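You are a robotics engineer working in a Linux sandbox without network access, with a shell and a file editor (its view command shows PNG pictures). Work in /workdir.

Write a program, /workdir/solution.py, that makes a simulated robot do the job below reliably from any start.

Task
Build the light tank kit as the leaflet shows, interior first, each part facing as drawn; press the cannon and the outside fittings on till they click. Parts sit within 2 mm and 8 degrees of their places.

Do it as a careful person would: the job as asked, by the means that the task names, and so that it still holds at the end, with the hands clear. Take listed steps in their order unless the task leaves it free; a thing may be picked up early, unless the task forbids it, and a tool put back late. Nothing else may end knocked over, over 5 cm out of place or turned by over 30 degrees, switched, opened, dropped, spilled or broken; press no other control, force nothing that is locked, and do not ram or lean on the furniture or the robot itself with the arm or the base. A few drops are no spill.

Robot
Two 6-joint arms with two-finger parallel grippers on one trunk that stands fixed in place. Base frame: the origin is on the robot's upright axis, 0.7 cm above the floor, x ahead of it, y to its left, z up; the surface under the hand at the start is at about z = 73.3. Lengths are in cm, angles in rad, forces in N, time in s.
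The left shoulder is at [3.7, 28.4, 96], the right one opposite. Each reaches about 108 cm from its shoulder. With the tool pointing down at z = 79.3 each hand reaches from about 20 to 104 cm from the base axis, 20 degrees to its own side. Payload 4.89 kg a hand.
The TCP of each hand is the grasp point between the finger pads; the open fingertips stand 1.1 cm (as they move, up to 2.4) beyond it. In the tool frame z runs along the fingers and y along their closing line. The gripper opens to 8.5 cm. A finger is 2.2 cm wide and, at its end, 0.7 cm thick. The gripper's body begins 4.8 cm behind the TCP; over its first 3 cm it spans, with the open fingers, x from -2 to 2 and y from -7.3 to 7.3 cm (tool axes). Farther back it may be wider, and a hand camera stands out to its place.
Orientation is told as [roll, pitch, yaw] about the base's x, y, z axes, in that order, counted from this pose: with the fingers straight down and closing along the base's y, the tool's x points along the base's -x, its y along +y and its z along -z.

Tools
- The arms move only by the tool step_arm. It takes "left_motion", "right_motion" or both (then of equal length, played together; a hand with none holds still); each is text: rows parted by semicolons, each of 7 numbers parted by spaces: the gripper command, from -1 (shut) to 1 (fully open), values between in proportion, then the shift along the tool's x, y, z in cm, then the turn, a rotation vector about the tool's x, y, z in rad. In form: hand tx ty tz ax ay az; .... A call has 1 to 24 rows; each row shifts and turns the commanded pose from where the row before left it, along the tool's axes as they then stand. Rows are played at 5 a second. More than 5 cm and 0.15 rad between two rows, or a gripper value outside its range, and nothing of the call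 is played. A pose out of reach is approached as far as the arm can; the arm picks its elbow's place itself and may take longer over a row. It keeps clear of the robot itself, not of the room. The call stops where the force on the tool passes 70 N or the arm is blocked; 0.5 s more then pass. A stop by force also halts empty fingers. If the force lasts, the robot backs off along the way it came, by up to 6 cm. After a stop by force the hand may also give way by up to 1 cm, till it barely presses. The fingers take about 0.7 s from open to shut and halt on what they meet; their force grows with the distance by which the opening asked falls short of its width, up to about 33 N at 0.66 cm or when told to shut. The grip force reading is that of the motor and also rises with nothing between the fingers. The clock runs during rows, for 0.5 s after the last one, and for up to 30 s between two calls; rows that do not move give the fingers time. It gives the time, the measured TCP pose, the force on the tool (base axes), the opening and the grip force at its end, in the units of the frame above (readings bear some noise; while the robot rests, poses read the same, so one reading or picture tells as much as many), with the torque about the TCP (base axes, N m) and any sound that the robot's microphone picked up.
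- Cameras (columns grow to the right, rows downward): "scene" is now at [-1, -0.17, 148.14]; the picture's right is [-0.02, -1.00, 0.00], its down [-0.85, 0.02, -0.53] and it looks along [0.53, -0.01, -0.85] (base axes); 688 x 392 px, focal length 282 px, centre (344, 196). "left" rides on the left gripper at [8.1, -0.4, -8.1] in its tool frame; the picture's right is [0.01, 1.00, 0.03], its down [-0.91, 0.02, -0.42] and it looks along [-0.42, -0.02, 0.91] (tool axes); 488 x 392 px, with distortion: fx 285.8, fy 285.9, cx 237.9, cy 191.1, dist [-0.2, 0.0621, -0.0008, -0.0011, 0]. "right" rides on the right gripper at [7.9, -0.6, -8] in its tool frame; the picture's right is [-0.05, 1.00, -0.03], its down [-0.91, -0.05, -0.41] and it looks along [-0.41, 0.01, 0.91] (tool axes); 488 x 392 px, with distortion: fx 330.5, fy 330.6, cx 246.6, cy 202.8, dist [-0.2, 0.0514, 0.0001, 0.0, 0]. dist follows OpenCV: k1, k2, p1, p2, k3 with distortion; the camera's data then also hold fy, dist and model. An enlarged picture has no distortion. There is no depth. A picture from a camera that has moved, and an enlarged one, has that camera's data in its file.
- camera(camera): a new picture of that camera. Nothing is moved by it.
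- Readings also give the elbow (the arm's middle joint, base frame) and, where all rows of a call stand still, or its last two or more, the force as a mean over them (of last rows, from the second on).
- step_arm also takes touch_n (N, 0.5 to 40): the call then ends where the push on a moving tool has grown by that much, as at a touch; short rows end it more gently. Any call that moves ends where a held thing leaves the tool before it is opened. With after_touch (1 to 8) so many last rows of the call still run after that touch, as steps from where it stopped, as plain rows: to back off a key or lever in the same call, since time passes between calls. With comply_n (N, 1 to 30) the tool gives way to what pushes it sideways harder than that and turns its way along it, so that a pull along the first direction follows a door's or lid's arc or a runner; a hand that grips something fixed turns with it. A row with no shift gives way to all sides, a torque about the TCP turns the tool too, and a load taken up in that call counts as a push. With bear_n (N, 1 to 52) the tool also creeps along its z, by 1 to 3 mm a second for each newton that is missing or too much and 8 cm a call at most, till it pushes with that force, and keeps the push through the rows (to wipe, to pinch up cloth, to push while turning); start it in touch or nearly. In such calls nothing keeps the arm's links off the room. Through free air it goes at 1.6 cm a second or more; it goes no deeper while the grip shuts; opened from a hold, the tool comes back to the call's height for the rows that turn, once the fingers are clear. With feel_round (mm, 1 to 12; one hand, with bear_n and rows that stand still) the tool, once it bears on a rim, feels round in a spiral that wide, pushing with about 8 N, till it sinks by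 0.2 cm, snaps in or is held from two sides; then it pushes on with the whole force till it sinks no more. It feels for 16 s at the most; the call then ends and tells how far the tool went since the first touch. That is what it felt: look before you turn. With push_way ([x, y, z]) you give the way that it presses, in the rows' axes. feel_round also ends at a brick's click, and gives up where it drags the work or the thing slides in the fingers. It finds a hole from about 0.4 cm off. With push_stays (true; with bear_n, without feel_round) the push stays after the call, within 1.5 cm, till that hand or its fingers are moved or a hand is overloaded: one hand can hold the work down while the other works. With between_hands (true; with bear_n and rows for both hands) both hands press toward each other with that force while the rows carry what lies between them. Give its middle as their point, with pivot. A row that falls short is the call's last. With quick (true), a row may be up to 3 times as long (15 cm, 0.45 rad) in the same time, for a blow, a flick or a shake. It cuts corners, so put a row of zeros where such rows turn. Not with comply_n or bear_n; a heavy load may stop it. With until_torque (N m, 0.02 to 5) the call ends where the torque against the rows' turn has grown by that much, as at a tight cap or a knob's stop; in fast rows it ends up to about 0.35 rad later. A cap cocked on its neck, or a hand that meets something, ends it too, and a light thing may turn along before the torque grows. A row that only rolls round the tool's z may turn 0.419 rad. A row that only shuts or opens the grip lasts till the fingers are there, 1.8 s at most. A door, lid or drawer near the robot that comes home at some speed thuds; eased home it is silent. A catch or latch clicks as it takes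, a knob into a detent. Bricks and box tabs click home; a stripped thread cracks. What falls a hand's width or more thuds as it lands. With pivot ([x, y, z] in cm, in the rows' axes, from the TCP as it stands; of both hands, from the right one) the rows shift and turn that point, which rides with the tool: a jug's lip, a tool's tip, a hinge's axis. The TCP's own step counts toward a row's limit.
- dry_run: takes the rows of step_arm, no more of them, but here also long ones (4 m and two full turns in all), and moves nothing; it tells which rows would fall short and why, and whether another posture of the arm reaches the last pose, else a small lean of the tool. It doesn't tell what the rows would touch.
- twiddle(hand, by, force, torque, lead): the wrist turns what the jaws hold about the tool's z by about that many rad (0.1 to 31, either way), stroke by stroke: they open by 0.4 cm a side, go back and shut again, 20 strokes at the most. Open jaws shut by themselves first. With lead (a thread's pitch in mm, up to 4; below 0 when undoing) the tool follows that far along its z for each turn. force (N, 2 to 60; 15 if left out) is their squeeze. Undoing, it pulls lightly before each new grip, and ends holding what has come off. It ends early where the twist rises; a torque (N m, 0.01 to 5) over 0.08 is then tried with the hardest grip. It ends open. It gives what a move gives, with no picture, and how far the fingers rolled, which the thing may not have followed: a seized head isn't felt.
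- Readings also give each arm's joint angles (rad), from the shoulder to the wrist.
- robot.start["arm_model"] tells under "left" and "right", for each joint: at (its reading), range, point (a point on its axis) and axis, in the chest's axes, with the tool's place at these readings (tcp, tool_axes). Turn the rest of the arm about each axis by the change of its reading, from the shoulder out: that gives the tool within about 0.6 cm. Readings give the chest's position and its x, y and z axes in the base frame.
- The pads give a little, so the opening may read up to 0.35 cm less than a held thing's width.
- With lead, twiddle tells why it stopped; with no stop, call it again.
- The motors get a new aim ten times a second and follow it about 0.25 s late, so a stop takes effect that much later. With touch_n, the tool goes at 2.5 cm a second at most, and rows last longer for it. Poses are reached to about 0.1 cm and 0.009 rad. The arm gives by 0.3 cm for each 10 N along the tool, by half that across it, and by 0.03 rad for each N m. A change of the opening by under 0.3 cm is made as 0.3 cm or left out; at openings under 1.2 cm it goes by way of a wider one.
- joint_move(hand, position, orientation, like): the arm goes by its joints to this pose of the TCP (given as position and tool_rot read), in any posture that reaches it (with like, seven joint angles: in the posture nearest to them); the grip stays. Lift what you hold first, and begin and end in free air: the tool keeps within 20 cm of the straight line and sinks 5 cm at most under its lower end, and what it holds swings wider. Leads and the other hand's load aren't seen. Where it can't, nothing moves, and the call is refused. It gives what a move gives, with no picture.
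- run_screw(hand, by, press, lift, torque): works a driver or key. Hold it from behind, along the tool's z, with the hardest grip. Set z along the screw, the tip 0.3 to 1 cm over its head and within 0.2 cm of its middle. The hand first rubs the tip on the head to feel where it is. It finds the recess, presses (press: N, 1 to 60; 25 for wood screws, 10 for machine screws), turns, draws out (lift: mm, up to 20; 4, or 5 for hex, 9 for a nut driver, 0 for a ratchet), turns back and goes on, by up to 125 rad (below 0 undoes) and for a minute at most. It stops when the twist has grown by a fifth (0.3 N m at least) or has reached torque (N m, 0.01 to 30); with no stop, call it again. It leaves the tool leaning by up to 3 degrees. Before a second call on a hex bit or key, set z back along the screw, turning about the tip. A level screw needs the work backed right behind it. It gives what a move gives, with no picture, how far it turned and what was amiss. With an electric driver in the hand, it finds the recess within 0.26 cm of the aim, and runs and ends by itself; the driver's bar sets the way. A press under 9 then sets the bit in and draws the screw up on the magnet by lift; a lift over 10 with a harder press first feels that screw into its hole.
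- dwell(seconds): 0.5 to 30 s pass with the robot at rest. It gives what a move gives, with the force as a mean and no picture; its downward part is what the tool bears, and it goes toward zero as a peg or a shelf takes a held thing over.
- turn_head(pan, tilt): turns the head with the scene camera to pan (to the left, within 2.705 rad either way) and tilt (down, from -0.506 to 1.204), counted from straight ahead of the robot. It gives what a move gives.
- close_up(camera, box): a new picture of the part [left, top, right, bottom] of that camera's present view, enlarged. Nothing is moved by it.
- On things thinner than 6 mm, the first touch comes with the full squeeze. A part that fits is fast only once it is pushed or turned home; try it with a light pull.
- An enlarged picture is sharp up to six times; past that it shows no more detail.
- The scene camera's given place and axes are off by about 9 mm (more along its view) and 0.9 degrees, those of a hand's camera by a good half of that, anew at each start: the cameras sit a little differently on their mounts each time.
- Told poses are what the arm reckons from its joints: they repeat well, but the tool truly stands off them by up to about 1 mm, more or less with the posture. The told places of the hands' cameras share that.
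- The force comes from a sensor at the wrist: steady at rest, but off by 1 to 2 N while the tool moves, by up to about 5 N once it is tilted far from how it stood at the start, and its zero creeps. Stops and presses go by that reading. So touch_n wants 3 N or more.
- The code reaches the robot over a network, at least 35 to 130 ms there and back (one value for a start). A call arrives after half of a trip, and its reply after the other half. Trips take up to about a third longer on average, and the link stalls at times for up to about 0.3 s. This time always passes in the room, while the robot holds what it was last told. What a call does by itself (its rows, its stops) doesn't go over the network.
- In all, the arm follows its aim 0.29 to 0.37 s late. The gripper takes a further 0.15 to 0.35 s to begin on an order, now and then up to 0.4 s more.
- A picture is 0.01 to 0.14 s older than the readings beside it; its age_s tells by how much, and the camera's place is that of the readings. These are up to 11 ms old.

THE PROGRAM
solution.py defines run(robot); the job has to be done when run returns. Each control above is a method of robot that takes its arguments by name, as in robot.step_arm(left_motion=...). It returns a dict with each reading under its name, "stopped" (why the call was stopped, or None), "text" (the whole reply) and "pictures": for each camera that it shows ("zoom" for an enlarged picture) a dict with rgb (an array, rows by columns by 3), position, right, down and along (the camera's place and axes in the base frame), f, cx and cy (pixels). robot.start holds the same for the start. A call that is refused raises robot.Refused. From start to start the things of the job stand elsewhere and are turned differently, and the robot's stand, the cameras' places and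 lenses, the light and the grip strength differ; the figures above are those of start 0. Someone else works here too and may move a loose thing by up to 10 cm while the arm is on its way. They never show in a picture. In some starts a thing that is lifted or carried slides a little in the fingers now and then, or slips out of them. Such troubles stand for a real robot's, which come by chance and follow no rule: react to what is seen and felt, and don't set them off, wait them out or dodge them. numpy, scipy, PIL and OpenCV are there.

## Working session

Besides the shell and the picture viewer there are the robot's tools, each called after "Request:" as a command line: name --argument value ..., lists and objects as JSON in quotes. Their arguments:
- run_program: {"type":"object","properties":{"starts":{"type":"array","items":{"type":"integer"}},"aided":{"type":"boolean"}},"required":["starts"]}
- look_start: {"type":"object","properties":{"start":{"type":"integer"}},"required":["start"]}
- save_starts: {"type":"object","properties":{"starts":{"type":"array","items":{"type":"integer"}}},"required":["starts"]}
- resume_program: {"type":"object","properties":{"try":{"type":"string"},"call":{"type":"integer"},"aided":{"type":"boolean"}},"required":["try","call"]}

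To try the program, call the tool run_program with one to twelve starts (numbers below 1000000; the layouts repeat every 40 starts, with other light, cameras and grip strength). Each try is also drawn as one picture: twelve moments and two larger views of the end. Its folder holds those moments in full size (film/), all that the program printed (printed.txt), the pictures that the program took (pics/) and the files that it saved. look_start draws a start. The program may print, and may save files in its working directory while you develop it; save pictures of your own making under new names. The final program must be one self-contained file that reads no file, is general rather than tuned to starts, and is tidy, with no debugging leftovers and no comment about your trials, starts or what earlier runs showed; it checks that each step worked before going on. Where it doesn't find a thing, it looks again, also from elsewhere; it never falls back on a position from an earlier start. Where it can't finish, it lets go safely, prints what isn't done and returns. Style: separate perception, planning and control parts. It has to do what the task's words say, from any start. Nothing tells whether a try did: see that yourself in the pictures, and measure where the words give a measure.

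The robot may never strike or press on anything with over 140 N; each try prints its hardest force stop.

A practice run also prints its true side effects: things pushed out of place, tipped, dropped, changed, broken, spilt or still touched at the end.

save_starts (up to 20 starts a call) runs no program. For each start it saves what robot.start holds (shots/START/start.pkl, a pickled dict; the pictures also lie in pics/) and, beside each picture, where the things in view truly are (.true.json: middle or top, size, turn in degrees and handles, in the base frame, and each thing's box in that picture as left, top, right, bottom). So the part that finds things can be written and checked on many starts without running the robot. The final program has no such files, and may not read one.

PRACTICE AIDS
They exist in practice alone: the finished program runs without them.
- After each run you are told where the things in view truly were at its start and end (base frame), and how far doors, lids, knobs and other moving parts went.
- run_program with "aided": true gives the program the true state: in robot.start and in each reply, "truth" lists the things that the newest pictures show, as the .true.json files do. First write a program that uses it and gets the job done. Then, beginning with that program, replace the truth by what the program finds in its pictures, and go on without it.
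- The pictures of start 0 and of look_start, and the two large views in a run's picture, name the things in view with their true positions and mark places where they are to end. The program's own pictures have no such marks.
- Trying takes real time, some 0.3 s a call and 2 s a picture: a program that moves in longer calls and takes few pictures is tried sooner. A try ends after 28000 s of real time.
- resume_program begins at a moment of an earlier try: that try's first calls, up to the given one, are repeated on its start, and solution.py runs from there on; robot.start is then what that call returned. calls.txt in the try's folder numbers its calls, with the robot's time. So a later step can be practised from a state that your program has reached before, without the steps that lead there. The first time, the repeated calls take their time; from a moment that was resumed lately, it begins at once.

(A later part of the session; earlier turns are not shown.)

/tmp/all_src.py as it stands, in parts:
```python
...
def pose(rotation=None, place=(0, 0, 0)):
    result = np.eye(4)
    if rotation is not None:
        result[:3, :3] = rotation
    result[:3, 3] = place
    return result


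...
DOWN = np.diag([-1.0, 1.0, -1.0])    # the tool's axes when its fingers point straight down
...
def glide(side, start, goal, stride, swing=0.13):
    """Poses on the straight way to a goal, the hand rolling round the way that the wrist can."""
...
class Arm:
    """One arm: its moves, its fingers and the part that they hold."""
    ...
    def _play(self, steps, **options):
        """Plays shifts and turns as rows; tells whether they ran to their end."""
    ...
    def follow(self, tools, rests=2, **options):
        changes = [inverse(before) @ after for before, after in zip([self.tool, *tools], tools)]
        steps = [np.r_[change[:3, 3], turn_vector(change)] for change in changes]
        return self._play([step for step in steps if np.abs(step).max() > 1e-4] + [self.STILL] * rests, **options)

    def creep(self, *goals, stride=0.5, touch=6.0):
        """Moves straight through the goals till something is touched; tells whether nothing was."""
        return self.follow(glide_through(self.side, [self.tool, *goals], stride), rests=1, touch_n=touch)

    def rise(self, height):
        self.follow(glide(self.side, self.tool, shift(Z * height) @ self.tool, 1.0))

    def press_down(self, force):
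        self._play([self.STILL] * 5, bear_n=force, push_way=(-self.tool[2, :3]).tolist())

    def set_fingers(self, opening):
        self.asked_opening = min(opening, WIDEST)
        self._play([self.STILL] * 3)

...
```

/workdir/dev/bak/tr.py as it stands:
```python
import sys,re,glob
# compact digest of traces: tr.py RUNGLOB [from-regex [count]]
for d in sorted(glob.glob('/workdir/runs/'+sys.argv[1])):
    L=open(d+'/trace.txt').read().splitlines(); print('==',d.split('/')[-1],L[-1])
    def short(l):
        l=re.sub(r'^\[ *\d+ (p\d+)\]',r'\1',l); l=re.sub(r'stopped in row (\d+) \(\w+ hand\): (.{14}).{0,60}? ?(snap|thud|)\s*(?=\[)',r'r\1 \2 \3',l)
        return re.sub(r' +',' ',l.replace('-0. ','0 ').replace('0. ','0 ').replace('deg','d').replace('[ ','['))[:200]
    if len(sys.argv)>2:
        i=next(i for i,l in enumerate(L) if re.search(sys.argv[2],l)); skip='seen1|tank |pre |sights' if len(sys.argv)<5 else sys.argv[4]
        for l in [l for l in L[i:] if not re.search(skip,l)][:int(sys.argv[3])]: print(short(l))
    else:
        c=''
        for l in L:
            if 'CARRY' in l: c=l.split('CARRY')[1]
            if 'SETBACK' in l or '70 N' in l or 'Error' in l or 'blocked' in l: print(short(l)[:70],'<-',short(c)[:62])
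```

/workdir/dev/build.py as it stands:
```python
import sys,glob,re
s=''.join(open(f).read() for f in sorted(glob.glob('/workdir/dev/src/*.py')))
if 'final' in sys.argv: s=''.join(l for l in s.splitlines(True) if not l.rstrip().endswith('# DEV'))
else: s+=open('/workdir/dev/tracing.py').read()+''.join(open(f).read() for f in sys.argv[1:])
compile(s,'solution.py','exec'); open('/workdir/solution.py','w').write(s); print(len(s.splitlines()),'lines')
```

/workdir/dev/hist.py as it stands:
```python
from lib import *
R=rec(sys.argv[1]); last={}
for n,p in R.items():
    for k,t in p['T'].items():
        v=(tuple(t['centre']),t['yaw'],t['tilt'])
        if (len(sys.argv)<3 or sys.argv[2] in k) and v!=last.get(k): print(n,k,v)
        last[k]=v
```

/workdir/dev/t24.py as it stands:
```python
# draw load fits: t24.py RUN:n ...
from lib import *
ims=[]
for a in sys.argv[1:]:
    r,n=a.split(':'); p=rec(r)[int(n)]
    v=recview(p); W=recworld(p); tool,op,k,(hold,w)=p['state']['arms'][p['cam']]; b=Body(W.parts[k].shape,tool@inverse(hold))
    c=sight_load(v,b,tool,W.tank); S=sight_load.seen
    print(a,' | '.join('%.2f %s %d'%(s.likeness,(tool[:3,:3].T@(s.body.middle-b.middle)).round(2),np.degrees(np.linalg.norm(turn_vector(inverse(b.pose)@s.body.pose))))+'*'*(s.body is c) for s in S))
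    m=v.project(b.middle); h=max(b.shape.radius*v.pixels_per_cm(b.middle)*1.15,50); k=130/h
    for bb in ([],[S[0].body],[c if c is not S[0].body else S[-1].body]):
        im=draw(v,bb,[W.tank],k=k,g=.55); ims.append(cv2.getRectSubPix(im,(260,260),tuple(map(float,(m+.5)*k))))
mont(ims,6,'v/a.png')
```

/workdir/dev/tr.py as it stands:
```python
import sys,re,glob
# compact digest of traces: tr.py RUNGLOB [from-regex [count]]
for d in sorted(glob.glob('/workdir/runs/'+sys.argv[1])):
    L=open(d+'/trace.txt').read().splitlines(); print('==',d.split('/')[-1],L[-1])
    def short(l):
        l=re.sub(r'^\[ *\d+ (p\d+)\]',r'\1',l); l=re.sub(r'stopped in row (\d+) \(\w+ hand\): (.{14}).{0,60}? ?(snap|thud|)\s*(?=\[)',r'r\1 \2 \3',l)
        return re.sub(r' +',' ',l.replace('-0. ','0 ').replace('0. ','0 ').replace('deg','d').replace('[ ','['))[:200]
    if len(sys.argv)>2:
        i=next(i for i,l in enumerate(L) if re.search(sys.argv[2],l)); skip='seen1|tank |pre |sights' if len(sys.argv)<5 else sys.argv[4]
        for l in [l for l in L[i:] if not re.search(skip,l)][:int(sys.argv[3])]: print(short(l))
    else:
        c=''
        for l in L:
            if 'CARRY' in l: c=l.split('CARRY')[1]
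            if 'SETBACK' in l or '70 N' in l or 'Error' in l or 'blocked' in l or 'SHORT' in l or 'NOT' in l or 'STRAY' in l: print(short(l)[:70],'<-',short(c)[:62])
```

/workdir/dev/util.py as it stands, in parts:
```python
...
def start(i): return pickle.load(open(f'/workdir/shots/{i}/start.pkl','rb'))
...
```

```bash
cd /workdir/dev && python tr.py '014_*'
```

```text
== 014_start1 [1886 p247] END
p72 SETBACK it has slipped from the fingers <-  turret deck left c4.4 t0/0 X z1.35 w5.63 f0.45 o1.1 SEAT
p85 STRAY turret deck 0.03 (array([74.2, 26.4, 78.7]), array([0.19, 0. <-  turret deck left c4.4 t0/0 X z1.35 w5.63 f0.45 o1.1 SEAT
p89 STRAY turret deck 0.72 (array([82.1, 3.8, 81.3]), array([0.02, 0.0 <-  turret deck left c4.4 t0/0 X z1.35 w5.63 f0.45 o1.1 SEAT
p118 SHORT left [80.22 -9.19 91.13] [0.31 -0.14 1.11] [0 0 -0.]d [-0.3 <-  cannon left c3.3 t14/14 Y z0.76 w2.52 f0.00 o1.1 SEAT
p135 SHORT left [80.93 -3.99 92.76] [-0.02 -0.04 0.5 ] [0 0 0.]d [-0.4 <-  cupola left c2.0 t1/0 Y z0.29 w2.62 f0.00 o1.1 SEAT
p144 SHORT right [82.94 -11.26 90.23] [0.01 0.02 1.05] [0.1 0.5 0 ]d [ <-  hatch right c2.4 t0/0 X z0.35 w2.04 f0.00 o1.1 SEAT
p150 SHORT left [85.73 -5. 88.59] [-0.31 0.02 1.21] [0 0 -0.]d [-0.41  <-  crate left c3.7 t14/14 X z0.69 w4.33 f0.00 o1.1 SEAT
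p151 SHORT left [30 40 108.] [-0.07 -0.06 -0.41] [-0.1 0.1 0.2]d [0.51 <-  crate left c3.7 t14/14 X z0.69 w4.33 f0.00 o1.1 SEAT
p160 SETBACK it has slipped from the fingers <-  drum left c1.4 t0/0 X z0.37 w3.49 f0.00 o1.1 SEAT
p179 SETBACK it has turned in the fingers <-  drum left c1.3 t0/0 X z0.37 w3.49 f0.00 o1.1 SEAT
p198 SHORT left [85.82 5.06 88.48] [0.03 -0.03 2.9 ] [-0.3 0.3 -0.1]d  <-  drum left c1.3 t0/0 X z0.37 w3.49 f0.00 o1.1 SEAT
p199 seated NOT 0.40 [0 0.04 0 ] [0 0 0.1]d | 0.57 [-0.26 0.71 0.62] [ <-  drum left c1.3 t0/0 X z0.37 w3.49 f0.00 o1.1 SEAT
p201 SHORT right [30 -40 108.] [0.14 0.38 -0.09] [0.3 0 0.1]d [-0.51 - <-  drum left c1.5 t11/0 X z0.37 w3.49 f0.00 o1.1 SEAT
p204 SHORT left [86.18 5.04 83.53] [-0.05 0.04 0.35] [0.6 0 0 ]d [-0.2 <-  drum left c1.5 t11/0 X z0.37 w3.49 f0.00 o1.1 SEAT
p205 SHORT left [86.41 5.05 83.55] [0 -0.01 0.86] [0 0.3 0.1]d [-0.28  <-  drum left c1.5 t11/0 X z0.37 w3.49 f0.00 o1.1 SEAT
p206 SHORT left [86.35 4.81 83.57] [0 0 0.43] [0 -0.2 -0.1]d [-0.28 0. <-  drum left c1.5 t11/0 X z0.37 w3.49 f0.00 o1.1 SEAT
p206 SHORT left [86.27 5.02 83.57] [-0.13 -0.21 0.4 ] [0.2 0.1 -0.2]d  <-  drum left c1.5 t11/0 X z0.37 w3.49 f0.00 o1.1 SEAT
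p207 SHORT left [86.47 5.06 83.55] [0.01 -0.01 0.9 ] [0 0 0.1]d [-0.28 <-  drum left c1.5 t11/0 X z0.37 w3.49 f0.00 o1.1 SEAT
p208 SHORT left [86.6 5.05 83.56] [0.02 -0.01 0.93] [0 0 0.1]d [-0.28  <-  drum left c1.5 t11/0 X z0.37 w3.49 f0.00 o1.1 SEAT
p209 SHORT left [86.54 5.04 83.56] [0 0 0.95] [0.1 0.2 0 ]d [-0.28 0.8 <-  drum left c1.5 t11/0 X z0.37 w3.49 f0.00 o1.1 SEAT
p209 SETBACK it does not go onto its pegs <-  drum left c1.5 t11/0 X z0.37 w3.49 f0.00 o1.1 SEAT
p209 SHORT left [35. 34. 110.] [-0.08 -0.18 1.36] [-0.2 0.4 -0.2]d [0. <-  drum left c1.5 t11/0 X z0.37 w3.49 f0.00 o1.1 SEAT
p221 SETBACK it has moved <-  drum left c1.2 t0/0 X z0.37 w3.49 f0.00 o1.1 SEAT
p235 SHORT left [86.6 5.05 89.22] [0.11 0.03 2.3 ] [0 0 -0.5]d [-0.28  <-  drum left c1.9 t0/0 X z0.77 w3.49 f0.00 o1.1 SEAT
p246 SHORT left [73.89 4.96 88.47] [0.08 0.04 1.96] [0.5 0.6 0 ]d [-0. <-  drum left c1.2 t0/0 X z0.37 w3.49 f0.00 o1.1 SEAT
== 014_start17 [1482 p207] END
p42 seated NOT 0.09 [0.04 0.07 0 ] [0 0 -0.5]d | 0.13 [-0.3 -0.22 0.06 <-  seat left c1.3 t0/0 Y z0.64 w2.53 f0.00 o1.1 SEAT
p46 STRAY seat 0.45 (array([49.2, -12.6, 78.8]), array([0.37, 0.9 , 0. <-  seat left c1.3 t0/0 Y z0.64 w2.53 f0.00 o1.1 SEAT
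p71 seated NOT 0.27 [0.02 -0.01 0 ] [0 0 0.1]d | 0.26 [0.03 0 -0.01] [ <-  radiator left c1.0 t0/0 Y z2.10 w3.50 f0.00 o1.1 SEAT
p117 SHORT right [47.77 -16.39 91.14] [-0.02 0.05 0.73] [0 0 0.]d [0.2 <-  cannon right c1.0 t0/0 Y z0.44 w2.53 f0.00 o1.1 SEAT
p128 SHORT right [47.32 -13.08 93.39] [0.01 0.04 0.76] [0 0 0.]d [0.34 <-  searchlight right c1.3 t1/0 Y z0.53 w1.36 f0.00 o1.1 SEAT
p133 SETBACK it has turned in the fingers <-  cupola right c1.9 t6/0 Y z0.40 w2.63 f0.00 o1.1 SEAT
p149 SETBACK it has turned in the fingers <-  cupola right c1.9 t6/0 Y z0.40 w2.63 f0.00 o1.1 SEAT
p166 SHORT right [50.68 -11.77 93.27] [0.04 -0.03 0.75] [-0.7 0.1 0 ]d <-  cupola right c1.7 t2/0 X z0.40 w2.63 f0.00 o1.1 SEAT
p184 SHORT right [43.22 -10.03 88.94] [0.12 0.05 0.7 ] [0.4 0.9 0.1]d  <-  crate right c3.1 t15/14 X z0.76 w4.34 f0.00 o1.1 SEAT
p195 SHORT right [58.55 -5.22 88.67] [-0.03 -0.09 0.87] [0 0 -0.]d [0. <-  drum right c1.0 t0/0 X z0.38 w3.50 f0.00 o1.1 SEAT
p206 SHORT right [47.54 -0.81 88.66] [0.01 -0.1 0.78] [-0.5 0.1 0 ]d [ <-  drum right c1.0 t0/0 X z0.38 w3.50 f0.00 o1.1 SEAT
== 014_start2 [1888 p272] END
p49 SHORT right [30 -40 108.] [-0.05 -0.24 0.44] [-0.1 -0.2 -0.3]d [-0 <-  engine right c1.1 t0/0 Y z2.13 w3.39 f0.00 o1.1 SEAT
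p64 STRAY fuel cell 0.41 (array([58.1, 1.2, 76.6]), array([0.71, 0.71, <-  fuel cell right c1.2 t0/0 Y z1.71 w3.59 f0.00 o1.1 MOVE [57.9
p83 SETBACK the fingers did not get hold of it <-  turret deck left c4.2 t1/0 X z1.40 w5.79 f0.45 o1.1 SEAT
p105 SETBACK the fingers did not get hold of it <-  grille deck left c4.4 t1/1 X z1.40 w5.19 f0.45 o1.1 SEAT
p115 SETBACK the fingers did not get hold of it <-  grille deck left c4.3 t1/1 X z1.40 w5.19 f0.45 o1.1 SEAT
p115 SHORT left [35. 34. 110.] [0.22 0.13 0.58] [-0.1 -0.2 0 ]d [0.19  <-  grille deck left c4.3 t1/1 X z1.40 w5.19 f0.45 o1.1 SEAT
p139 SHORT left [70.28 -8.01 91.48] [0.1 0.01 0.95] [0.5 -0.1 0.1]d [- <-  cannon left c1.3 t1/0 Y z0.49 w2.59 f0.00 o1.1 SEAT
p156 SHORT left [72.87 -3.1 93.52] [0.11 -0.14 2.75] [-0.8 1. -0.1]d [ <-  cupola left c2.0 t5/0 Y z0.44 w2.69 f0.00 o1.1 SEAT
p157 seated NOT 0.04 [-0.03 0.01 0 ] [0 0 -0.1]d | 0.09 [0.49 -0.8 0.4 <-  cupola left c2.0 t5/0 Y z0.44 w2.69 f0.00 o1.1 SEAT
p161 STRAY cupola 0.34 (array([74.2, -3.4, 85.3]), array([0.28, -0.13, <-  cupola left c2.0 t5/0 Y z0.44 w2.69 f0.00 o1.1 SEAT
p162 SETBACK the fingers did not get hold of it <-  cupola right c2.8 t17/0 X z0.44 w2.69 f0.00 o1.1 SEAT
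p173 STRAY cupola 0.16 (array([78.6, 1.3, 81.5]), array([-0.83, 0.26,  <-  cupola right c2.8 t17/0 X z0.44 w2.69 f0.00 o1.1 SEAT
p184 STRAY cupola 0.04 (array([77. , -5.5, 80 ]), array([0.1 , -0.29,  <-  cupola right c2.8 t17/0 X z0.44 w2.69 f0.00 o1.1 SEAT
p195 STRAY cupola 0.08 (array([78. , -5.4, 81.3]), array([-0.92, 0.29, <-  cupola right c2.8 t17/0 X z0.44 w2.69 f0.00 o1.1 SEAT
p197 STRAY cupola 0.21 (array([72.2, -12.4, 82.3]), array([-0.58, 0.19 <-  cupola right c2.8 t17/0 X z0.44 w2.69 f0.00 o1.1 SEAT
p199 STRAY cupola 0.52 (array([74. , -3.3, 85.6]), array([0.3 , -0.12, <-  cupola right c2.8 t17/0 X z0.44 w2.69 f0.00 o1.1 SEAT
p204 SHORT right [72.92 -3.07 88.59] [0.04 -0.02 0.4 ] [-0.1 0 0.1]d [ <-  cupola right c2.5 t20/0 Y z0.44 w2.69 f0.00 o1.1 SEAT
p205 SHORT right [72.77 -3.13 88.58] [-0.02 0 0.41] [0 0 -0.]d [0.35 0 <-  cupola right c2.5 t20/0 Y z0.44 w2.69 f0.00 o1.1 SEAT
p205 SHORT right [72.72 -3.11 88.58] [0.03 0 0.42] [0 -0.4 -0.3]d [0.3 <-  cupola right c2.5 t20/0 Y z0.44 w2.69 f0.00 o1.1 SEAT
p206 SHORT right [72.73 -3.33 88.57] [-0.01 -0.01 0.43] [0.1 -0.1 0 ]d <-  cupola right c2.5 t20/0 Y z0.44 w2.69 f0.00 o1.1 SEAT
p206 SHORT right [72.74 -3.15 88.57] [0.05 -0.06 0.43] [0.4 0.5 -0.1]d <-  cupola right c2.5 t20/0 Y z0.44 w2.69 f0.00 o1.1 SEAT
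p207 SHORT right [72.75 -2.95 88.59] [0.01 0 0.48] [0.1 0 0 ]d [0.35 0 <-  cupola right c2.5 t20/0 Y z0.44 w2.69 f0.00 o1.1 SEAT
p207 SHORT right [72.68 -3.19 88.59] [0.08 0.05 0.44] [-0.4 0 0 ]d [0. <-  cupola right c2.5 t20/0 Y z0.44 w2.69 f0.00 o1.1 SEAT
p208 SHORT right [72.95 -3.2 88.59] [-0.02 0.02 0.52] [0.3 0.3 0 ]d [0 <-  cupola right c2.5 t20/0 Y z0.44 w2.69 f0.00 o1.1 SEAT
p208 SHORT right [72.68 -3.19 88.59] [0.14 -0.02 0.44] [0 0.2 -0.2]d [ <-  cupola right c2.5 t20/0 Y z0.44 w2.69 f0.00 o1.1 SEAT
p209 SHORT right [71.88 -3.5 88.56] [0.15 0.01 0.55] [0 0.1 0.1]d [0.3 <-  cupola right c2.5 t20/0 Y z0.44 w2.69 f0.00 o1.1 SEAT
p209 SETBACK it does not go onto its pegs <-  cupola right c2.5 t20/0 Y z0.44 w2.69 f0.00 o1.1 SEAT
p209 SHORT right [55. -34. 110.] [-0.24 0.06 0.56] [0.3 1. 0.1]d [-0.1 <-  cupola right c2.5 t20/0 Y z0.44 w2.69 f0.00 o1.1 SEAT
p216 SETBACK something lies where it was to be set down <-  cupola right c2.5 t20/0 Y z0.44 w2.69 f0.00 o1.1 SEAT
p223 SETBACK something lies where it was to be set down <-  cupola right c2.5 t20/0 Y z0.44 w2.69 f0.00 o1.1 SEAT
p230 SETBACK something lies where it was to be set down <-  cupola right c2.5 t20/0 Y z0.44 w2.69 f0.00 o1.1 SEAT
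p237 SETBACK something lies where it was to be set down <-  cupola right c2.5 t20/0 Y z0.44 w2.69 f0.00 o1.1 SEAT
p244 SETBACK something lies where it was to be set down <-  cupola right c2.5 t20/0 Y z0.44 w2.69 f0.00 o1.1 SEAT
p251 SETBACK something lies where it was to be set down <-  cupola right c2.5 t20/0 Y z0.44 w2.69 f0.00 o1.1 SEAT
p258 SETBACK something lies where it was to be set down <-  cupola right c2.5 t20/0 Y z0.44 w2.69 f0.00 o1.1 SEAT
p265 SETBACK something lies where it was to be set down <-  cupola right c2.5 t20/0 Y z0.44 w2.69 f0.00 o1.1 SEAT
p272 SETBACK something lies where it was to be set down <-  cupola right c2.5 t20/0 Y z0.44 w2.69 f0.00 o1.1 SEAT
p272 SETBACK the cupola could not be built in <-  cupola right c2.5 t20/0 Y z0.44 w2.69 f0.00 o1.1 SEAT
p272 SETBACK something lies where it was to be set down <-  cupola right c2.5 t20/0 Y z0.44 w2.69 f0.00 o1.1 SEAT
== 014_start22 [1437 p191] END
p109 SHORT left [23.65 -41.77 80.94] [ 6.84 -8.97 -10.83] [-0.4 1.5 -2 <-  searchlight left c3.1 t11/10 X z-0.24 w2.03 f0.00 o1.1 MOVE [
p110 SHORT left [23.7 -41.75 76.44] [-0.28 -0.47 -3.97] [-0.1 0.2 -1.2 <-  searchlight left c3.1 t11/10 X z-0.24 w2.03 f0.00 o1.1 MOVE [
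p110 SETBACK the fingers did not get hold of it <-  searchlight left c3.1 t11/10 X z-0.24 w2.03 f0.00 o1.1 MOVE [
p139 SHORT right [44.89 -12.12 91.42] [-0.03 0 1.19] [0.5 0.1 0 ]d [0. <-  searchlight right c1.3 t0/0 Y z0.48 w1.29 f0.00 o1.1 SEAT
p145 SHORT right [47.27 -9.51 91.53] [0.1 -0.07 0.48] [-0.6 0.4 0 ]d [ <-  cupola right c1.8 t6/0 Y z0.37 w2.49 f0.00 o1.1 SEAT
p151 SHORT right [50.4 -16.12 88.99] [0.08 0 1.6 ] [0.4 0.5 0 ]d [0.26 <-  hatch right c2.6 t6/0 Y z0.34 w1.94 f0.00 o1.1 SEAT
p163 SHORT right [40.56 -11.32 87.05] [0.04 -0.08 0.7 ] [-0.6 0.4 0 ]d <-  crate right c1.1 t0/0 X z0.35 w4.11 f0.00 o1.1 SEAT
p179 SHORT right [51.22 -0.36 87.4 ] [0.03 -0.02 0.77] [0 0 -0.]d [0.5 <-  drum right c1.0 t0/0 X z0.65 w3.32 f0.00 o1.1 SEAT
p190 SHORT right [39.36 -1.79 87.43] [0.03 -0.04 1.12] [-0.1 0.4 0.1]d <-  drum right c1.0 t0/0 X z0.65 w3.32 f0.00 o1.1 SEAT
== 014_start27 [1557 p195] END
p44 STRAY shell bin 0.33 (array([96.3, -1.4, 77. ]), array([0 , -0.01, <-  seat left c2.5 t0/0 Y z0.64 w2.53 f0.00 o1.1 SEAT
p66 seated NOT 0.27 [-0.03 -0.01 0 ] [0 0 -0.7]d | 0.25 [0.03 -0.01 -0 <-  radiator left c1.1 t0/0 Y z2.09 w3.50 f0.00 o1.1 SEAT
p70 STRAY radiator 0.41 (array([71.3, 24.7, 78.6]), array([-0.01, 0.01 <-  radiator left c1.1 t0/0 Y z2.09 w3.50 f0.00 o1.1 SEAT
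p134 SHORT left [77.13 19.49 87.55] [0.03 0.07 1.24] [-0.1 0.1 -0.3]d  <-  cupola left c2.6 t28/0 X z0.24 w2.62 f0.00 o1.1 SEAT
p134 SHORT left [77.03 19.62 87.55] [0.04 -0.09 1.23] [0 0 -0.1]d [-0. <-  cupola left c2.6 t28/0 X z0.24 w2.62 f0.00 o1.1 SEAT
p135 SHORT left [76.88 19.88 87.56] [-0.01 0.1 1.26] [-0.1 0.1 0 ]d [- <-  cupola left c2.6 t28/0 X z0.24 w2.62 f0.00 o1.1 SEAT
p135 SHORT left [76.84 19.84 87.56] [0.1 -0.08 1.24] [0.1 0.5 0.1]d [- <-  cupola left c2.6 t28/0 X z0.24 w2.62 f0.00 o1.1 SEAT
p136 SETBACK it has turned in the fingers <-  cupola left c2.6 t28/0 X z0.24 w2.62 f0.00 o1.1 SEAT
p151 SHORT left [77.41 19.07 92.76] [0.01 0.03 1.5 ] [0.9 0.4 0 ]d [-0 <-  cupola left c2.0 t4/0 Y z0.39 w2.62 f0.00 o1.1 SEAT
p157 SHORT left [83.76 14.79 89.95] [0.09 -0.05 0.45] [0 0 0.]d [-0.17 <-  hatch left c2.3 t0/0 X z0.35 w2.04 f0.00 o1.1 SEAT
p158 seated NOT 0.53 [-0.05 0.04 0 ] [0 0 -0.]d | 0.77 [0.03 0.18 -0.2 <-  hatch left c2.3 t0/0 X z0.35 w2.04 f0.00 o1.1 SEAT
p183 SHORT left [75.22 29.09 88.17] [0.06 0.05 0.92] [0 0 -0.]d [0.01  <-  drum left c1.1 t0/0 X z0.37 w3.50 f0.00 o1.1 SEAT
p194 SHORT left [66.15 21.04 88.2 ] [0.03 0.01 0.35] [0 0 0.]d [-0.12  <-  drum left c1.1 t0/0 X z0.37 w3.50 f0.00 o1.1 SEAT
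== 014_start3 [1346 p157] END
p99 SHORT left [70.77 -10.59 90.96] [-0.02 0.01 1.05] [0 0 0.]d [-0.52 <-  cannon left c1.3 t1/0 Y z0.58 w2.73 f0.00 o1.1 SEAT
p111 SHORT left [70.97 -4.65 92.87] [0.01 0.03 0.91] [0.5 0.1 0 ]d [-0 <-  cupola left c1.8 t3/0 Y z0.37 w2.83 f0.00 o1.1 SEAT
p123 SHORT left [76.65 -5.21 88.19] [0.01 -0.07 2.2 ] [0.5 0.1 0 ]d [- <-  crate left c1.5 t0/0 X z0.54 w4.68 f0.00 o1.1 SEAT
p129 SHORT right [63.92 -6.63 88.63] [0.11 0 1.29] [0 0 -0.]d [0.35 0. <-  crate right c2.3 t3/0 X z1.04 w4.68 f0.00 o1.1 SEAT
p140 SHORT right [75.4 5.66 88.17] [0.01 0.02 0.95] [-0.1 0.5 -0.5]d [ <-  drum right c1.0 t0/0 X z0.56 w3.78 f0.00 o1.1 SEAT
p156 SHORT right [62.63 4.26 88.29] [0.22 0.11 0.99] [0 0 0.]d [0.5 0. <-  drum right c0.9 t0/0 X z0.56 w3.78 f0.00 o1.1 SEAT
== 014_start39 [2200 p421] END
p99 SHORT left [75.56 -2.79 89.43] [0.15 -0.01 1.04] [0 0 -0.]d [-0.41 <-  cannon left c1.3 t1/0 Y z0.37 w2.42 f0.00 o1.1 SEAT
p102 SETBACK there is no way to take it <- 
p114 SETBACK there is no way to take it <- 
p114 SHORT right [35. -34. 110.] [-0.08 -0.41 0.12] [-0.4 0 -0.5]d [-0 <- 
p126 SETBACK there is no way to take it <- 
p138 SETBACK there is no way to take it <- 
p150 SETBACK there is no way to take it <- 
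p162 SETBACK there is no way to take it <- 
p174 SETBACK there is no way to take it <- 
p186 SETBACK there is no way to take it <- 
p198 SETBACK there is no way to take it <- 
p216 SHORT right [72.52 -2.02 91.59] [0.09 0.07 0.97] [0 0 0.]d [0.37  <-  searchlight right c1.6 t0/0 Y z0.50 w1.31 f0.00 o1.1 SEAT
p221 SETBACK it has turned in the fingers <-  cupola right c2.1 t6/0 Y z0.38 w2.52 f0.00 o1.1 SEAT
p240 SETBACK it has moved <-  hatch left c2.8 t0/0 X z0.35 w1.96 f0.00 o1.1 SEAT
p263 SHORT left [76.51 4.14 87.19] [-0.05 0.05 0.45] [-0.4 0.3 0 ]d [- <-  crate left c1.4 t2/0 X z0.37 w4.16 f0.00 o1.1 SEAT
p267 SETBACK it has slipped from the fingers <-  crate right c1.4 t0/0 X z0.37 w4.16 f0.00 o1.1 SEAT
p281 STRAY crate 0.09 (array([63.2, 32.6, 76.7]), array([-0.75, -0.64, <-  crate right c1.4 t0/0 X z0.37 w4.16 f0.00 o1.1 SEAT
p285 STRAY crate 0.25 (array([74.4, -31.9, 74.6]), array([0.39, 0.28,  <-  crate right c1.4 t0/0 X z0.37 w4.16 f0.00 o1.1 SEAT
p299 STRAY crate 0.11 (array([64.8, 60.8, 75.7]), array([-0.88, -0.46, <-  crate right c1.4 t0/0 X z0.37 w4.16 f0.00 o1.1 SEAT
p313 STRAY crate 0.20 (array([82.2, 57.7, 74.8]), array([-0.4 , -0.27, <-  crate right c1.4 t0/0 X z0.37 w4.16 f0.00 o1.1 SEAT
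p315 STRAY crate 0.49 (array([76.2, 4. , 79.4]), array([-0.67, -0.71,  <-  crate right c1.4 t0/0 X z0.37 w4.16 f0.00 o1.1 SEAT
p319 STRAY crate 0.68 (array([76.3, 3.9, 79.3]), array([0 , 0.01, 1. ] <-  crate right c1.4 t0/0 X z0.37 w4.16 f0.00 o1.1 SEAT
p319 SETBACK there is no way to take it <- 
p333 STRAY crate 0.65 (array([76.3, 3.9, 79.3]), array([-0.01, 0 , 1.  <- 
p333 SETBACK there is no way to take it <- 
p347 STRAY crate 0.24 (array([75.7, 4.7, 79.8]), array([-0.18, 0.15, - <- 
p361 STRAY crate 0.21 (array([101.5, 53.6, 74.8]), array([0.6 , 0.48,  <- 
p375 STRAY crate 0.17 (array([44.1, 27.2, 75.7]), array([-0.58, -0.53, <- 
p381 STRAY crate 0.15 (array([68.6, 26.2, 75.5]), array([0.54, 0.41, - <- 
p385 STRAY crate 0.25 (array([83.4, 5.3, 76.3]), array([-0.5 , -0.4 ,  <- 
p389 STRAY crate 0.14 (array([83.3, 7. , 75.4]), array([-0.46, -0.43,  <- 
p391 STRAY crate 0.23 (array([60.4, 8.2, 80 ]), array([0.35, 0.54, 0.7 <- 
p397 STRAY crate 0.32 (array([95.1, -5.8, 75.6]), array([0.55, 0.41, 0 <- 
p401 STRAY crate 0.17 (array([88.2, 2.1, 75.4]), array([-0.41, 0.02, - <- 
p405 STRAY crate 0.48 (array([66.4, 30.7, 74.7]), array([-0.42, -0.31, <- 
p409 STRAY crate 0.19 (array([64.7, 34.4, 75.6]), array([-0.6 , -0.46, <- 
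p417 STRAY crate 0.19 (array([89.2, 0 , 75.6]), array([-0.66, -0.53, - <- 
p421 STRAY crate 0.18 (array([76. , -36.6, 75.6]), array([0.76, -0.32, <- 
== 014_start8 [1345 p175] END
p34 SETBACK it has moved <-  seat right c1.1 t0/0 Y z0.39 w2.74 f0.00 o1.1 SEAT
p89 SETBACK it has turned in the fingers <-  exhaust deck right c2.3 t0/0 X z0.93 w5.58 f0.00 o1.1 SEAT
p89 SETBACK it has slipped from the fingers <-  exhaust deck right c2.3 t0/0 X z0.93 w5.58 f0.00 o1.1 SEAT
p105 SHORT right [67.57 6.02 81.42] [0.09 0.24 0.38] [0.2 0 -0.3]d [0. <-  grille deck right c1.0 t0/0 X z0.58 w5.47 f0.00 o1.1 MOVE [67
p122 SHORT right [67.76 -31.21 90.27] [0.1 -0.03 0.81] [0.2 -0.5 -0.1] <-  cannon right c1.1 t0/0 Y z0.58 w2.74 f0.00 o1.1 SEAT
p133 SHORT right [65.89 -28.18 92.55] [0.05 -0.09 1.34] [0 0 0.]d [0.0 <-  searchlight right c1.4 t1/0 Y z0.40 w1.47 f0.00 o1.1 SEAT
p139 SHORT right [68.54 -25.28 92.52] [0.09 -0.1 0.82] [0.4 0.1 0 ]d [ <-  cupola right c1.7 t4/0 Y z0.37 w2.84 f0.00 o1.1 SEAT
p145 SHORT right [71. -33.23 89.59] [0.02 -0.02 0.37] [0 0 -0.]d [-0.0 <-  hatch right c2.1 t1/0 Y z0.31 w2.21 f0.00 o1.1 SEAT
p151 SHORT right [73.93 -26.29 87.66] [0.08 0.04 0.87] [-0.1 0.5 0 ]d  <-  crate right c1.5 t0/0 X z0.55 w4.70 f0.00 o1.1 SEAT
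p157 SHORT right [61.01 -27.06 87.69] [0.02 -0.02 0.77] [0.3 0.7 0.6]d <-  crate right c1.0 t0/0 X z0.55 w4.70 f0.00 o1.1 SEAT
p163 SHORT right [73.13 -15.36 87.85] [0.04 0 0.43] [0 0 0.]d [0.19 0. <-  drum right c1.0 t0/0 X z0.57 w3.79 f0.00 o1.1 SEAT
p174 SHORT right [60.43 -16.15 87.82] [0.12 0.03 0.82] [0.3 0.6 0 ]d [ <-  drum right c0.8 t1/0 X z0.57 w3.79 f0.00 o1.1 SEAT
== 014_start9 [1520 p190] END
p28 SETBACK it has moved <-  gearbox left c0.9 t0/0 Y z2.02 w3.63 f0.00 o1.1 SEAT
p65 seated NOT 0.26 [-0.03 0.03 0 ] [0 0 0.2]d | 0.27 [-0.03 0.04 0.02 <-  radiator right c1.2 t0/0 Y z2.12 w3.84 f0.00 o1.1 SEAT
p116 SHORT left [79.32 15.85 91.16] [-0.11 -0.11 1.56] [0.4 1.1 -0.5]d <-  cannon left c2.0 t0/0 Y z0.61 w2.77 f0.00 o1.1 SEAT
p125 SHORT left [81.75 12.13 93.31] [0.01 -0.05 0.44] [0 0 -0.]d [-0.2 <-  searchlight left c1.6 t0/0 Y z0.43 w1.49 f0.00 o1.1 SEAT
p131 SHORT left [79.58 8.95 93.19] [-0.01 0.08 2.15] [-0.1 0.5 0.1]d [ <-  cupola left c1.8 t4/0 Y z0.40 w2.88 f0.00 o1.1 SEAT
p135 SETBACK the fingers did not get hold of it <-  hatch left c2.1 t3/0 X z0.33 w2.24 f0.00 o1.1 SEAT
p156 SHORT left [74.03 9.13 88.3 ] [0.04 -0.04 2.51] [-0.1 0.5 0 ]d [- <-  crate left c1.3 t0/0 X z0.57 w4.76 f0.00 o1.1 SEAT
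p165 SHORT left [86.64 11.46 88.33] [0 0.02 2.77] [-0.1 0.7 0 ]d [-0.2 <-  crate left c1.4 t0/0 X z0.57 w4.76 f0.00 o1.1 SEAT
p166 seated NOT 0.28 [-0.02 -0.05 0 ] [0 0 -0.1]d | 0.28 [-0.02 -0.02  <-  crate left c1.4 t0/0 X z0.57 w4.76 f0.00 o1.1 SEAT
p178 SHORT left [75.96 -1.79 88.55] [0.1 -0.09 0.49] [0 0 -0.]d [-0.39 <-  drum left c1.0 t0/0 X z0.60 w3.84 f0.00 o1.1 SEAT
p190 SHORT left [30 40 108.] [-0.13 -0.08 -0.39] [0 0.3 0 ]d [0.51 -0. <-  drum left c2.9 t15/14 X z0.72 w3.84 f0.00 o1.1 SEAT
```

```bash
cd /workdir/dev && python tr.py 014_start2 'CARRY cupola' 22 'seen1|pre ' ; grep -h SHORT ../runs/014_start2/trace.txt | sed -n 4p | cut -c1-400; python hist.py 014_start2 | awk '$1>=150 && $1<165'
```

```text
== 014_start2 [1888 p272] END
p153 CARRY cupola left c2.0 t5/0 Y z0.44 w2.69 f0.00 o1.1 SEAT
p154 held 2.68 [0.03 0 -0.04] [0 0 0.]d
p155 load 0.60 [-0.08 0.08 0 ] [0 0 -0.1]d* | 0.75 [0.9 0.07 0.28] [ 0 -24.8 0.1]d
p155 tank 0.67 [0.07 -0.24 0.16] [-0.1 -0.3 0.3]d
p156 load 0.53 [0.01 0.02 0 ] [0 0 -0.1]d* | 0.65 [-0.36 0 0.09] [0 7.2 -0.1]d
p156 tank 0.68 [0.01 0.04 -0.02] [-0.1 -0.2 0 ]d
p156 left r12 changed by as [72.82 -3.13 87.83] [1.0, 0.0, 1.7] 2.68
p156 left bear10 [72.78 -3.16 87.73] [-0.3, 1.4, 9.0] 2.68
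p156 left bear20 [72.8 -3.16 87.71] [-1.6, 2.3, 20.1] 2.68
p156 left bear30 [72.81 -3.16 87.69] [-2.9, 1.4, 29.7] 2.68
p156 left bear40 [72.84 -3.14 87.65] [-5.0, 3.3, 40.2] 2.68
p156 left bear50 snap [72.86 -3.12 87.49] [-7.0, 4.6, 49.6] 2.68
p156 let go at [0.01 0.18 -0.14] [0.4 -0.9 44.5]d 2.68
p156 SHORT left [72.87 -3.1 93.52] [0.11 -0.14 2.75] [-0.8 1. -0.1]d [-0.42 0.58 0.12] clock: 975.8 left_position: [72.73, -3.23, 90.77] left_tool_rot: [0.005, 0.012, -0.304] left_contact_force: [0.2,
p157 seated NOT 0.04 [-0.03 0.01 0 ] [0 0 -0.1]d | 0.09 [0.49 -0.8 0.4 ] [11.2 -12.6 -8.3]d
p159 seen2 cupola 0.32 [74. -3.4 85.6] t9 | unseen []
p161 seen4 | unseen ['cupola']
p161 STRAY cupola 0.34 (array([74.2, -3.4, 85.3]), array([0.28, -0.13, 0.95]))
p161 CARRY cupola right c2.8 t17/0 X z0.44 w2.69 f0.00 o1.1 SEAT
p162 right r9 changed by as [74.86 -3.54 88.3 ] [-0.8, -0.3, 1.6] 3.8
p162 SETBACK the fingers did not get hold of it
p171 seen2 | unseen ['cupola']
[1237 p156]   SHORT left [72.87 -3.1  93.52] [ 0.11 -0.14  2.75] [-0.8  1.  -0.1]deg [-0.42  0.58  0.12] clock: 975.8 left_position: [72.73, -3.23, 90.77] left_tool_rot: [0.005, 0.012, -0.304] left_contact_force: [0.2, -0.9, -0.4] left_mean force: [0.09, -0.69, -0.31] left_wrist_torque: [0.1, 0.0, 0.01] 
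150 model searchlight ((69.7, -4.3, 86.8), -107.0, 1)
151 tank turret deck ((71.6, -3.7, 81.3), -107.0, 0)
151 tank turret ((71.3, -4.7, 83.6), -107.0, 0)
151 model cannon ((69.3, -11.1, 83.4), -107.0, 0)
151 model searchlight ((69.6, -4.4, 85.7), -107.0, 0)
155 tank cupola ((73.0, -3.0, 88.8), 26.0, 7)
156 tank cupola ((72.7, -3.0, 86.6), 26.0, 6)
157 model seat ((70.8, -6.7, 79.2), -106.0, 0)
157 model engine ((73.5, 2.1, 79.1), 73.0, 0)
157 tank turret deck ((71.7, -3.7, 81.3), -107.0, 0)
157 tank turret ((72.1, -4.8, 84.0), -109.0, 17)
157 model cannon ((69.9, -11.1, 83.9), -109.0, 17)
157 tank cupola ((74.1, -3.2, 85.5), 26.0, 17)
157 model searchlight ((71.1, -4.7, 86.5), -109.0, 17)
163 model cannon ((69.8, -11.1, 83.9), -109.0, 17)
163 tank cupola ((74.1, -3.3, 85.5), 26.0, 17)
163 model searchlight ((71.0, -4.7, 86.5), -109.0, 17)
```

```bash
cd /workdir/dev && grep -n -i "bear" ../runs/014_start2/calls.txt | head -12 | cut -c1-200; ls ../runs/014_start2
```

```text
calls.txt
film
film.png
pics
printed.txt
rec.pkl
solution.py
trace.txt
```

```bash
cd /workdir/dev && head -3 ../runs/014_start2/calls.txt | cut -c1-250; awk '/ 9[67][0-9]\./' ../runs/014_start2/calls.txt | cut -c1-200 | head -20
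```

```text
1 2.5 s step_arm
2 5.1 s step_arm
3 5.2 s camera
420 962.6 s step_arm
421 964.3 s step_arm
422 965.9 s step_arm
423 967.6 s step_arm
424 969.2 s step_arm
425 970.9 s step_arm
426 973.4 s step_arm
427 975.8 s step_arm
428 975.9 s close_up
```

```bash
cd /workdir/dev && cat > x_bear.py <<'E'

def run(robot):
    import builtins
    P=builtins.print
    arm=Arm(robot,'right'); h=[t for t in robot.start['truth'] if 'hull' in t['name']][0]
    c=np.array(h['centre']); 
    def show(tag): r=arm.reading; P(tag,np.array(r['right_position']),r['right_contact_force'],r['clock'],r['stopped'] and r['stopped'][:30])
    arm.set_fingers(0)
    arm.follow(glide('right',arm.tool,pose(DOWN,c+6*Z),3))
    for mode in ('rows','dwell','unload'):
        arm.creep(pose(DOWN,c-1*Z),stride=.2); show('touch')
        for f in (10,30,50): arm.press_down(f); show('bear%d'%f)
        if mode=='rows':
            P(arm.reading['text'][-420:])
            arm._play([arm.STILL]*3); show('still')
            arm.set_fingers(0.5); show('open'); arm.set_fingers(0)
        if mode=='dwell': arm.reading=robot.dwell(seconds=2); show('dwell')
        if mode=='unload': arm.press_down(2); show('bear2')
        for k in range(3): arm.rise(1.0); show('rise')
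E
python build.py x_bear.py
```

```text
2298 lines
```

Request:
run_program --starts '[0]' --aided true

```text
start 0: the program ran to its end; ended at 56 s after 28 calls; force stops 0; side effects: none; picture: runs/015_start0/film.png
truly, at the start (base frame, cm): tank lower hull middle [49.2, -0.6, 76.8], turned -86.0 degrees; model gearbox middle [50.2, 32.8, 75.9], turned -84.0 degrees; model seat middle [30.0, 13.0, 76.1], turned -64.0 degrees; shell bin middle [59.2, -27.7, 76.0], turned -26.0 degrees; model engine middle [57.5, -17.7, 76.0], turned 92.0 degrees; model radiator middle [51.7, 37.8, 76.0], turned 35.0 degrees; model fuel cell middle [34.3, 2.2, 75.9], turned 118.0 degrees; tank nose deck middle [39.3, 35.1, 75.4], turned -107.0 degrees; tank turret deck middle [48.4, -23.5, 75.4], turned 162.0 degrees; tank grille deck middle [43.6, 24.1, 75.1], turned -109.0 degrees; tank exhaust deck middle [42.9, -33.9, 75.5], turned 167.0 degrees; tank turret middle [33.3, -18.0, 75.9], turned 131.0 degrees; model cannon middle [34.5, 24.3, 75.1], turned 84.0 degrees; tank cupola middle [69.3, 34.2, 74.1], turned -116.0 degrees; model searchlight middle [50.6, -40.0, 74.4], turned -2.0 degrees; round tank hatch middle [38.2, 19.3, 74.8], turned 12.0 degrees
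truly, at the end (base frame, cm): tank lower hull middle [49.3, -0.6, 76.8], turned -86.0 degrees; model gearbox middle [50.2, 32.8, 75.9], turned -84.0 degrees; model seat middle [30.0, 13.0, 76.1], turned -64.0 degrees; shell bin middle [59.2, -27.7, 76.0], turned -26.0 degrees; model engine middle [57.5, -17.6, 76.0], turned 92.0 degrees; model radiator middle [51.7, 37.8, 76.0], turned 35.0 degrees; model fuel cell middle [34.3, 2.2, 75.9], turned 118.0 degrees; tank nose deck middle [39.3, 35.1, 75.4], turned -107.0 degrees; tank turret deck middle [48.5, -23.5, 75.4], turned 162.0 degrees; tank grille deck middle [43.6, 24.1, 75.1], turned -109.0 degrees; tank exhaust deck middle [42.9, -33.9, 75.5], turned 167.0 degrees; tank turret middle [33.3, -17.9, 75.9], turned 131.0 degrees; model cannon middle [34.5, 24.3, 75.1], turned 84.0 degrees; tank cupola middle [69.3, 34.2, 74.1], turned -116.0 degrees; model searchlight middle [50.6, -40.0, 74.4], turned -2.0 degrees; round tank hatch middle [38.2, 19.3, 74.8], turned 12.0 degrees
touch [49.22 -0.57 78.22] [0.8, 0.3, 1.2] 11.4 stopped in row 24 (right hand)
bear10 [49.21 -0.57 78.21] [-2.1, -1.5, 10.4] 13.1 None
bear30 [49.22 -0.56 78.21] [-6.4, -5.2, 29.6] 14.9 None
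bear50 [49.22 -0.56 78.2 ] [-11.4, -8.5, 51.8] 16.7 None
10.24, -8.05, 47.03]
right_wrist_torque: [-0.25, 0.37, 0.0]
right_opening: 0.0
right_grasp_force: 23.4
right_joint angles: [0.539, 0.564, 0.0, 1.862, 2.426, 1.573, 0.539]
right_elbow: [25.11, -29.79, 131.91]
right joints allow a turn about the tool's z of: [2.443, -3.491]
chest position: [-0.08, -0.02, 95.98]
chest axes: [[1.0, 0.0, 0.0011], [0.0, 1.0, 0.0002], [-0.0011, -0.0002, 1.0]]
head pan, tilt: [-0.023, 1.007]
still [49.22 -0.56 78.2 ] [-11.0, -8.6, 51.5] 18.1 None
open [49.24 -0.57 78.25] [0.4, -0.1, 0.4] 20.3 None
rise [49.25 -0.56 78.21] [-6.0, -4.6, 27.5] 23.7 None
rise [49.25 -0.56 78.22] [-0.2, -0.5, 3.4] 25.4 None
rise [49.2  -0.61 79.13] [-0.5, -0.2, -0.2] 27.0 None
touch [49.2  -0.62 78.22] [0.5, 0.3, 1.1] 29.2 stopped in row 8 (right hand):
bear10 [49.19 -0.62 78.21] [-1.8, -1.3, 10.4] 31.0 None
bear30 [49.19 -0.62 78.21] [-6.4, -5.0, 29.8] 32.8 None
bear50 [49.2  -0.61 78.2 ] [-11.4, -8.7, 51.7] 34.5 None
dwell [49.2  -0.61 78.2 ] [-11.2, -8.8, 51.5] 37.1 None
rise [49.21 -0.61 78.21] [-5.4, -4.4, 27.3] 38.7 None
rise [49.21 -0.61 78.22] [-0.1, -0.1, 3.2] 40.3 None
rise [49.2  -0.59 79.14] [0.1, -0.1, -0.1] 41.9 None
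touch [49.18 -0.59 78.23] [0.0, 0.1, 1.3] 44.0 stopped in row 8 (right hand):
bear10 [49.17 -0.59 78.22] [-2.1, -1.6, 10.2] 45.8 None
bear30 [49.18 -0.59 78.22] [-6.8, -4.8, 29.9] 47.6 None
bear50 [49.18 -0.58 78.21] [-11.1, -8.3, 49.5] 49.4 None
bear2 [49.18 -0.58 78.23] [-0.5, -0.2, 3.6] 51.1 None
rise [49.18 -0.56 79.15] [0.4, -0.1, 0.1] 52.7 None
rise [49.18 -0.6  80.15] [0.3, -0.2, 0.1] 54.3 None
rise [49.17 -0.59 81.14] [0.2, 0.2, 0.2] 55.9 None
```

```bash
cd /workdir/dev && python t24.py 014_start2:155 014_start17:133 014_start39:221 014_start3:110 014_start27:156 014_start8:144
```

```text
014_start2:155 0.60 [-0.08  0.08  0.  ] 0* | 0.75 [0.03 0.07 0.09] 24
014_start17:133 0.40 [-0.02  0.    0.  ] 0 | 0.70 [-0.04  0.02  0.27] 24*
014_start39:221 0.44 [ 0.   -0.01  0.  ] 0 | 0.66 [ 0.01 -0.01  0.22] 24*
014_start3:110 0.53 [0.01 0.04 0.  ] 0* | 0.71 [0.06 0.04 0.22] 28
014_start27:156 0.61 [ 0.02 -0.1   0.  ] 0* | 0.66 [-0.08 -0.11  0.13] 1
014_start8:144 0.68 [-0.   -0.04  0.  ] 0* | 0.75 [-0.06 -0.06  0.06] 0
```

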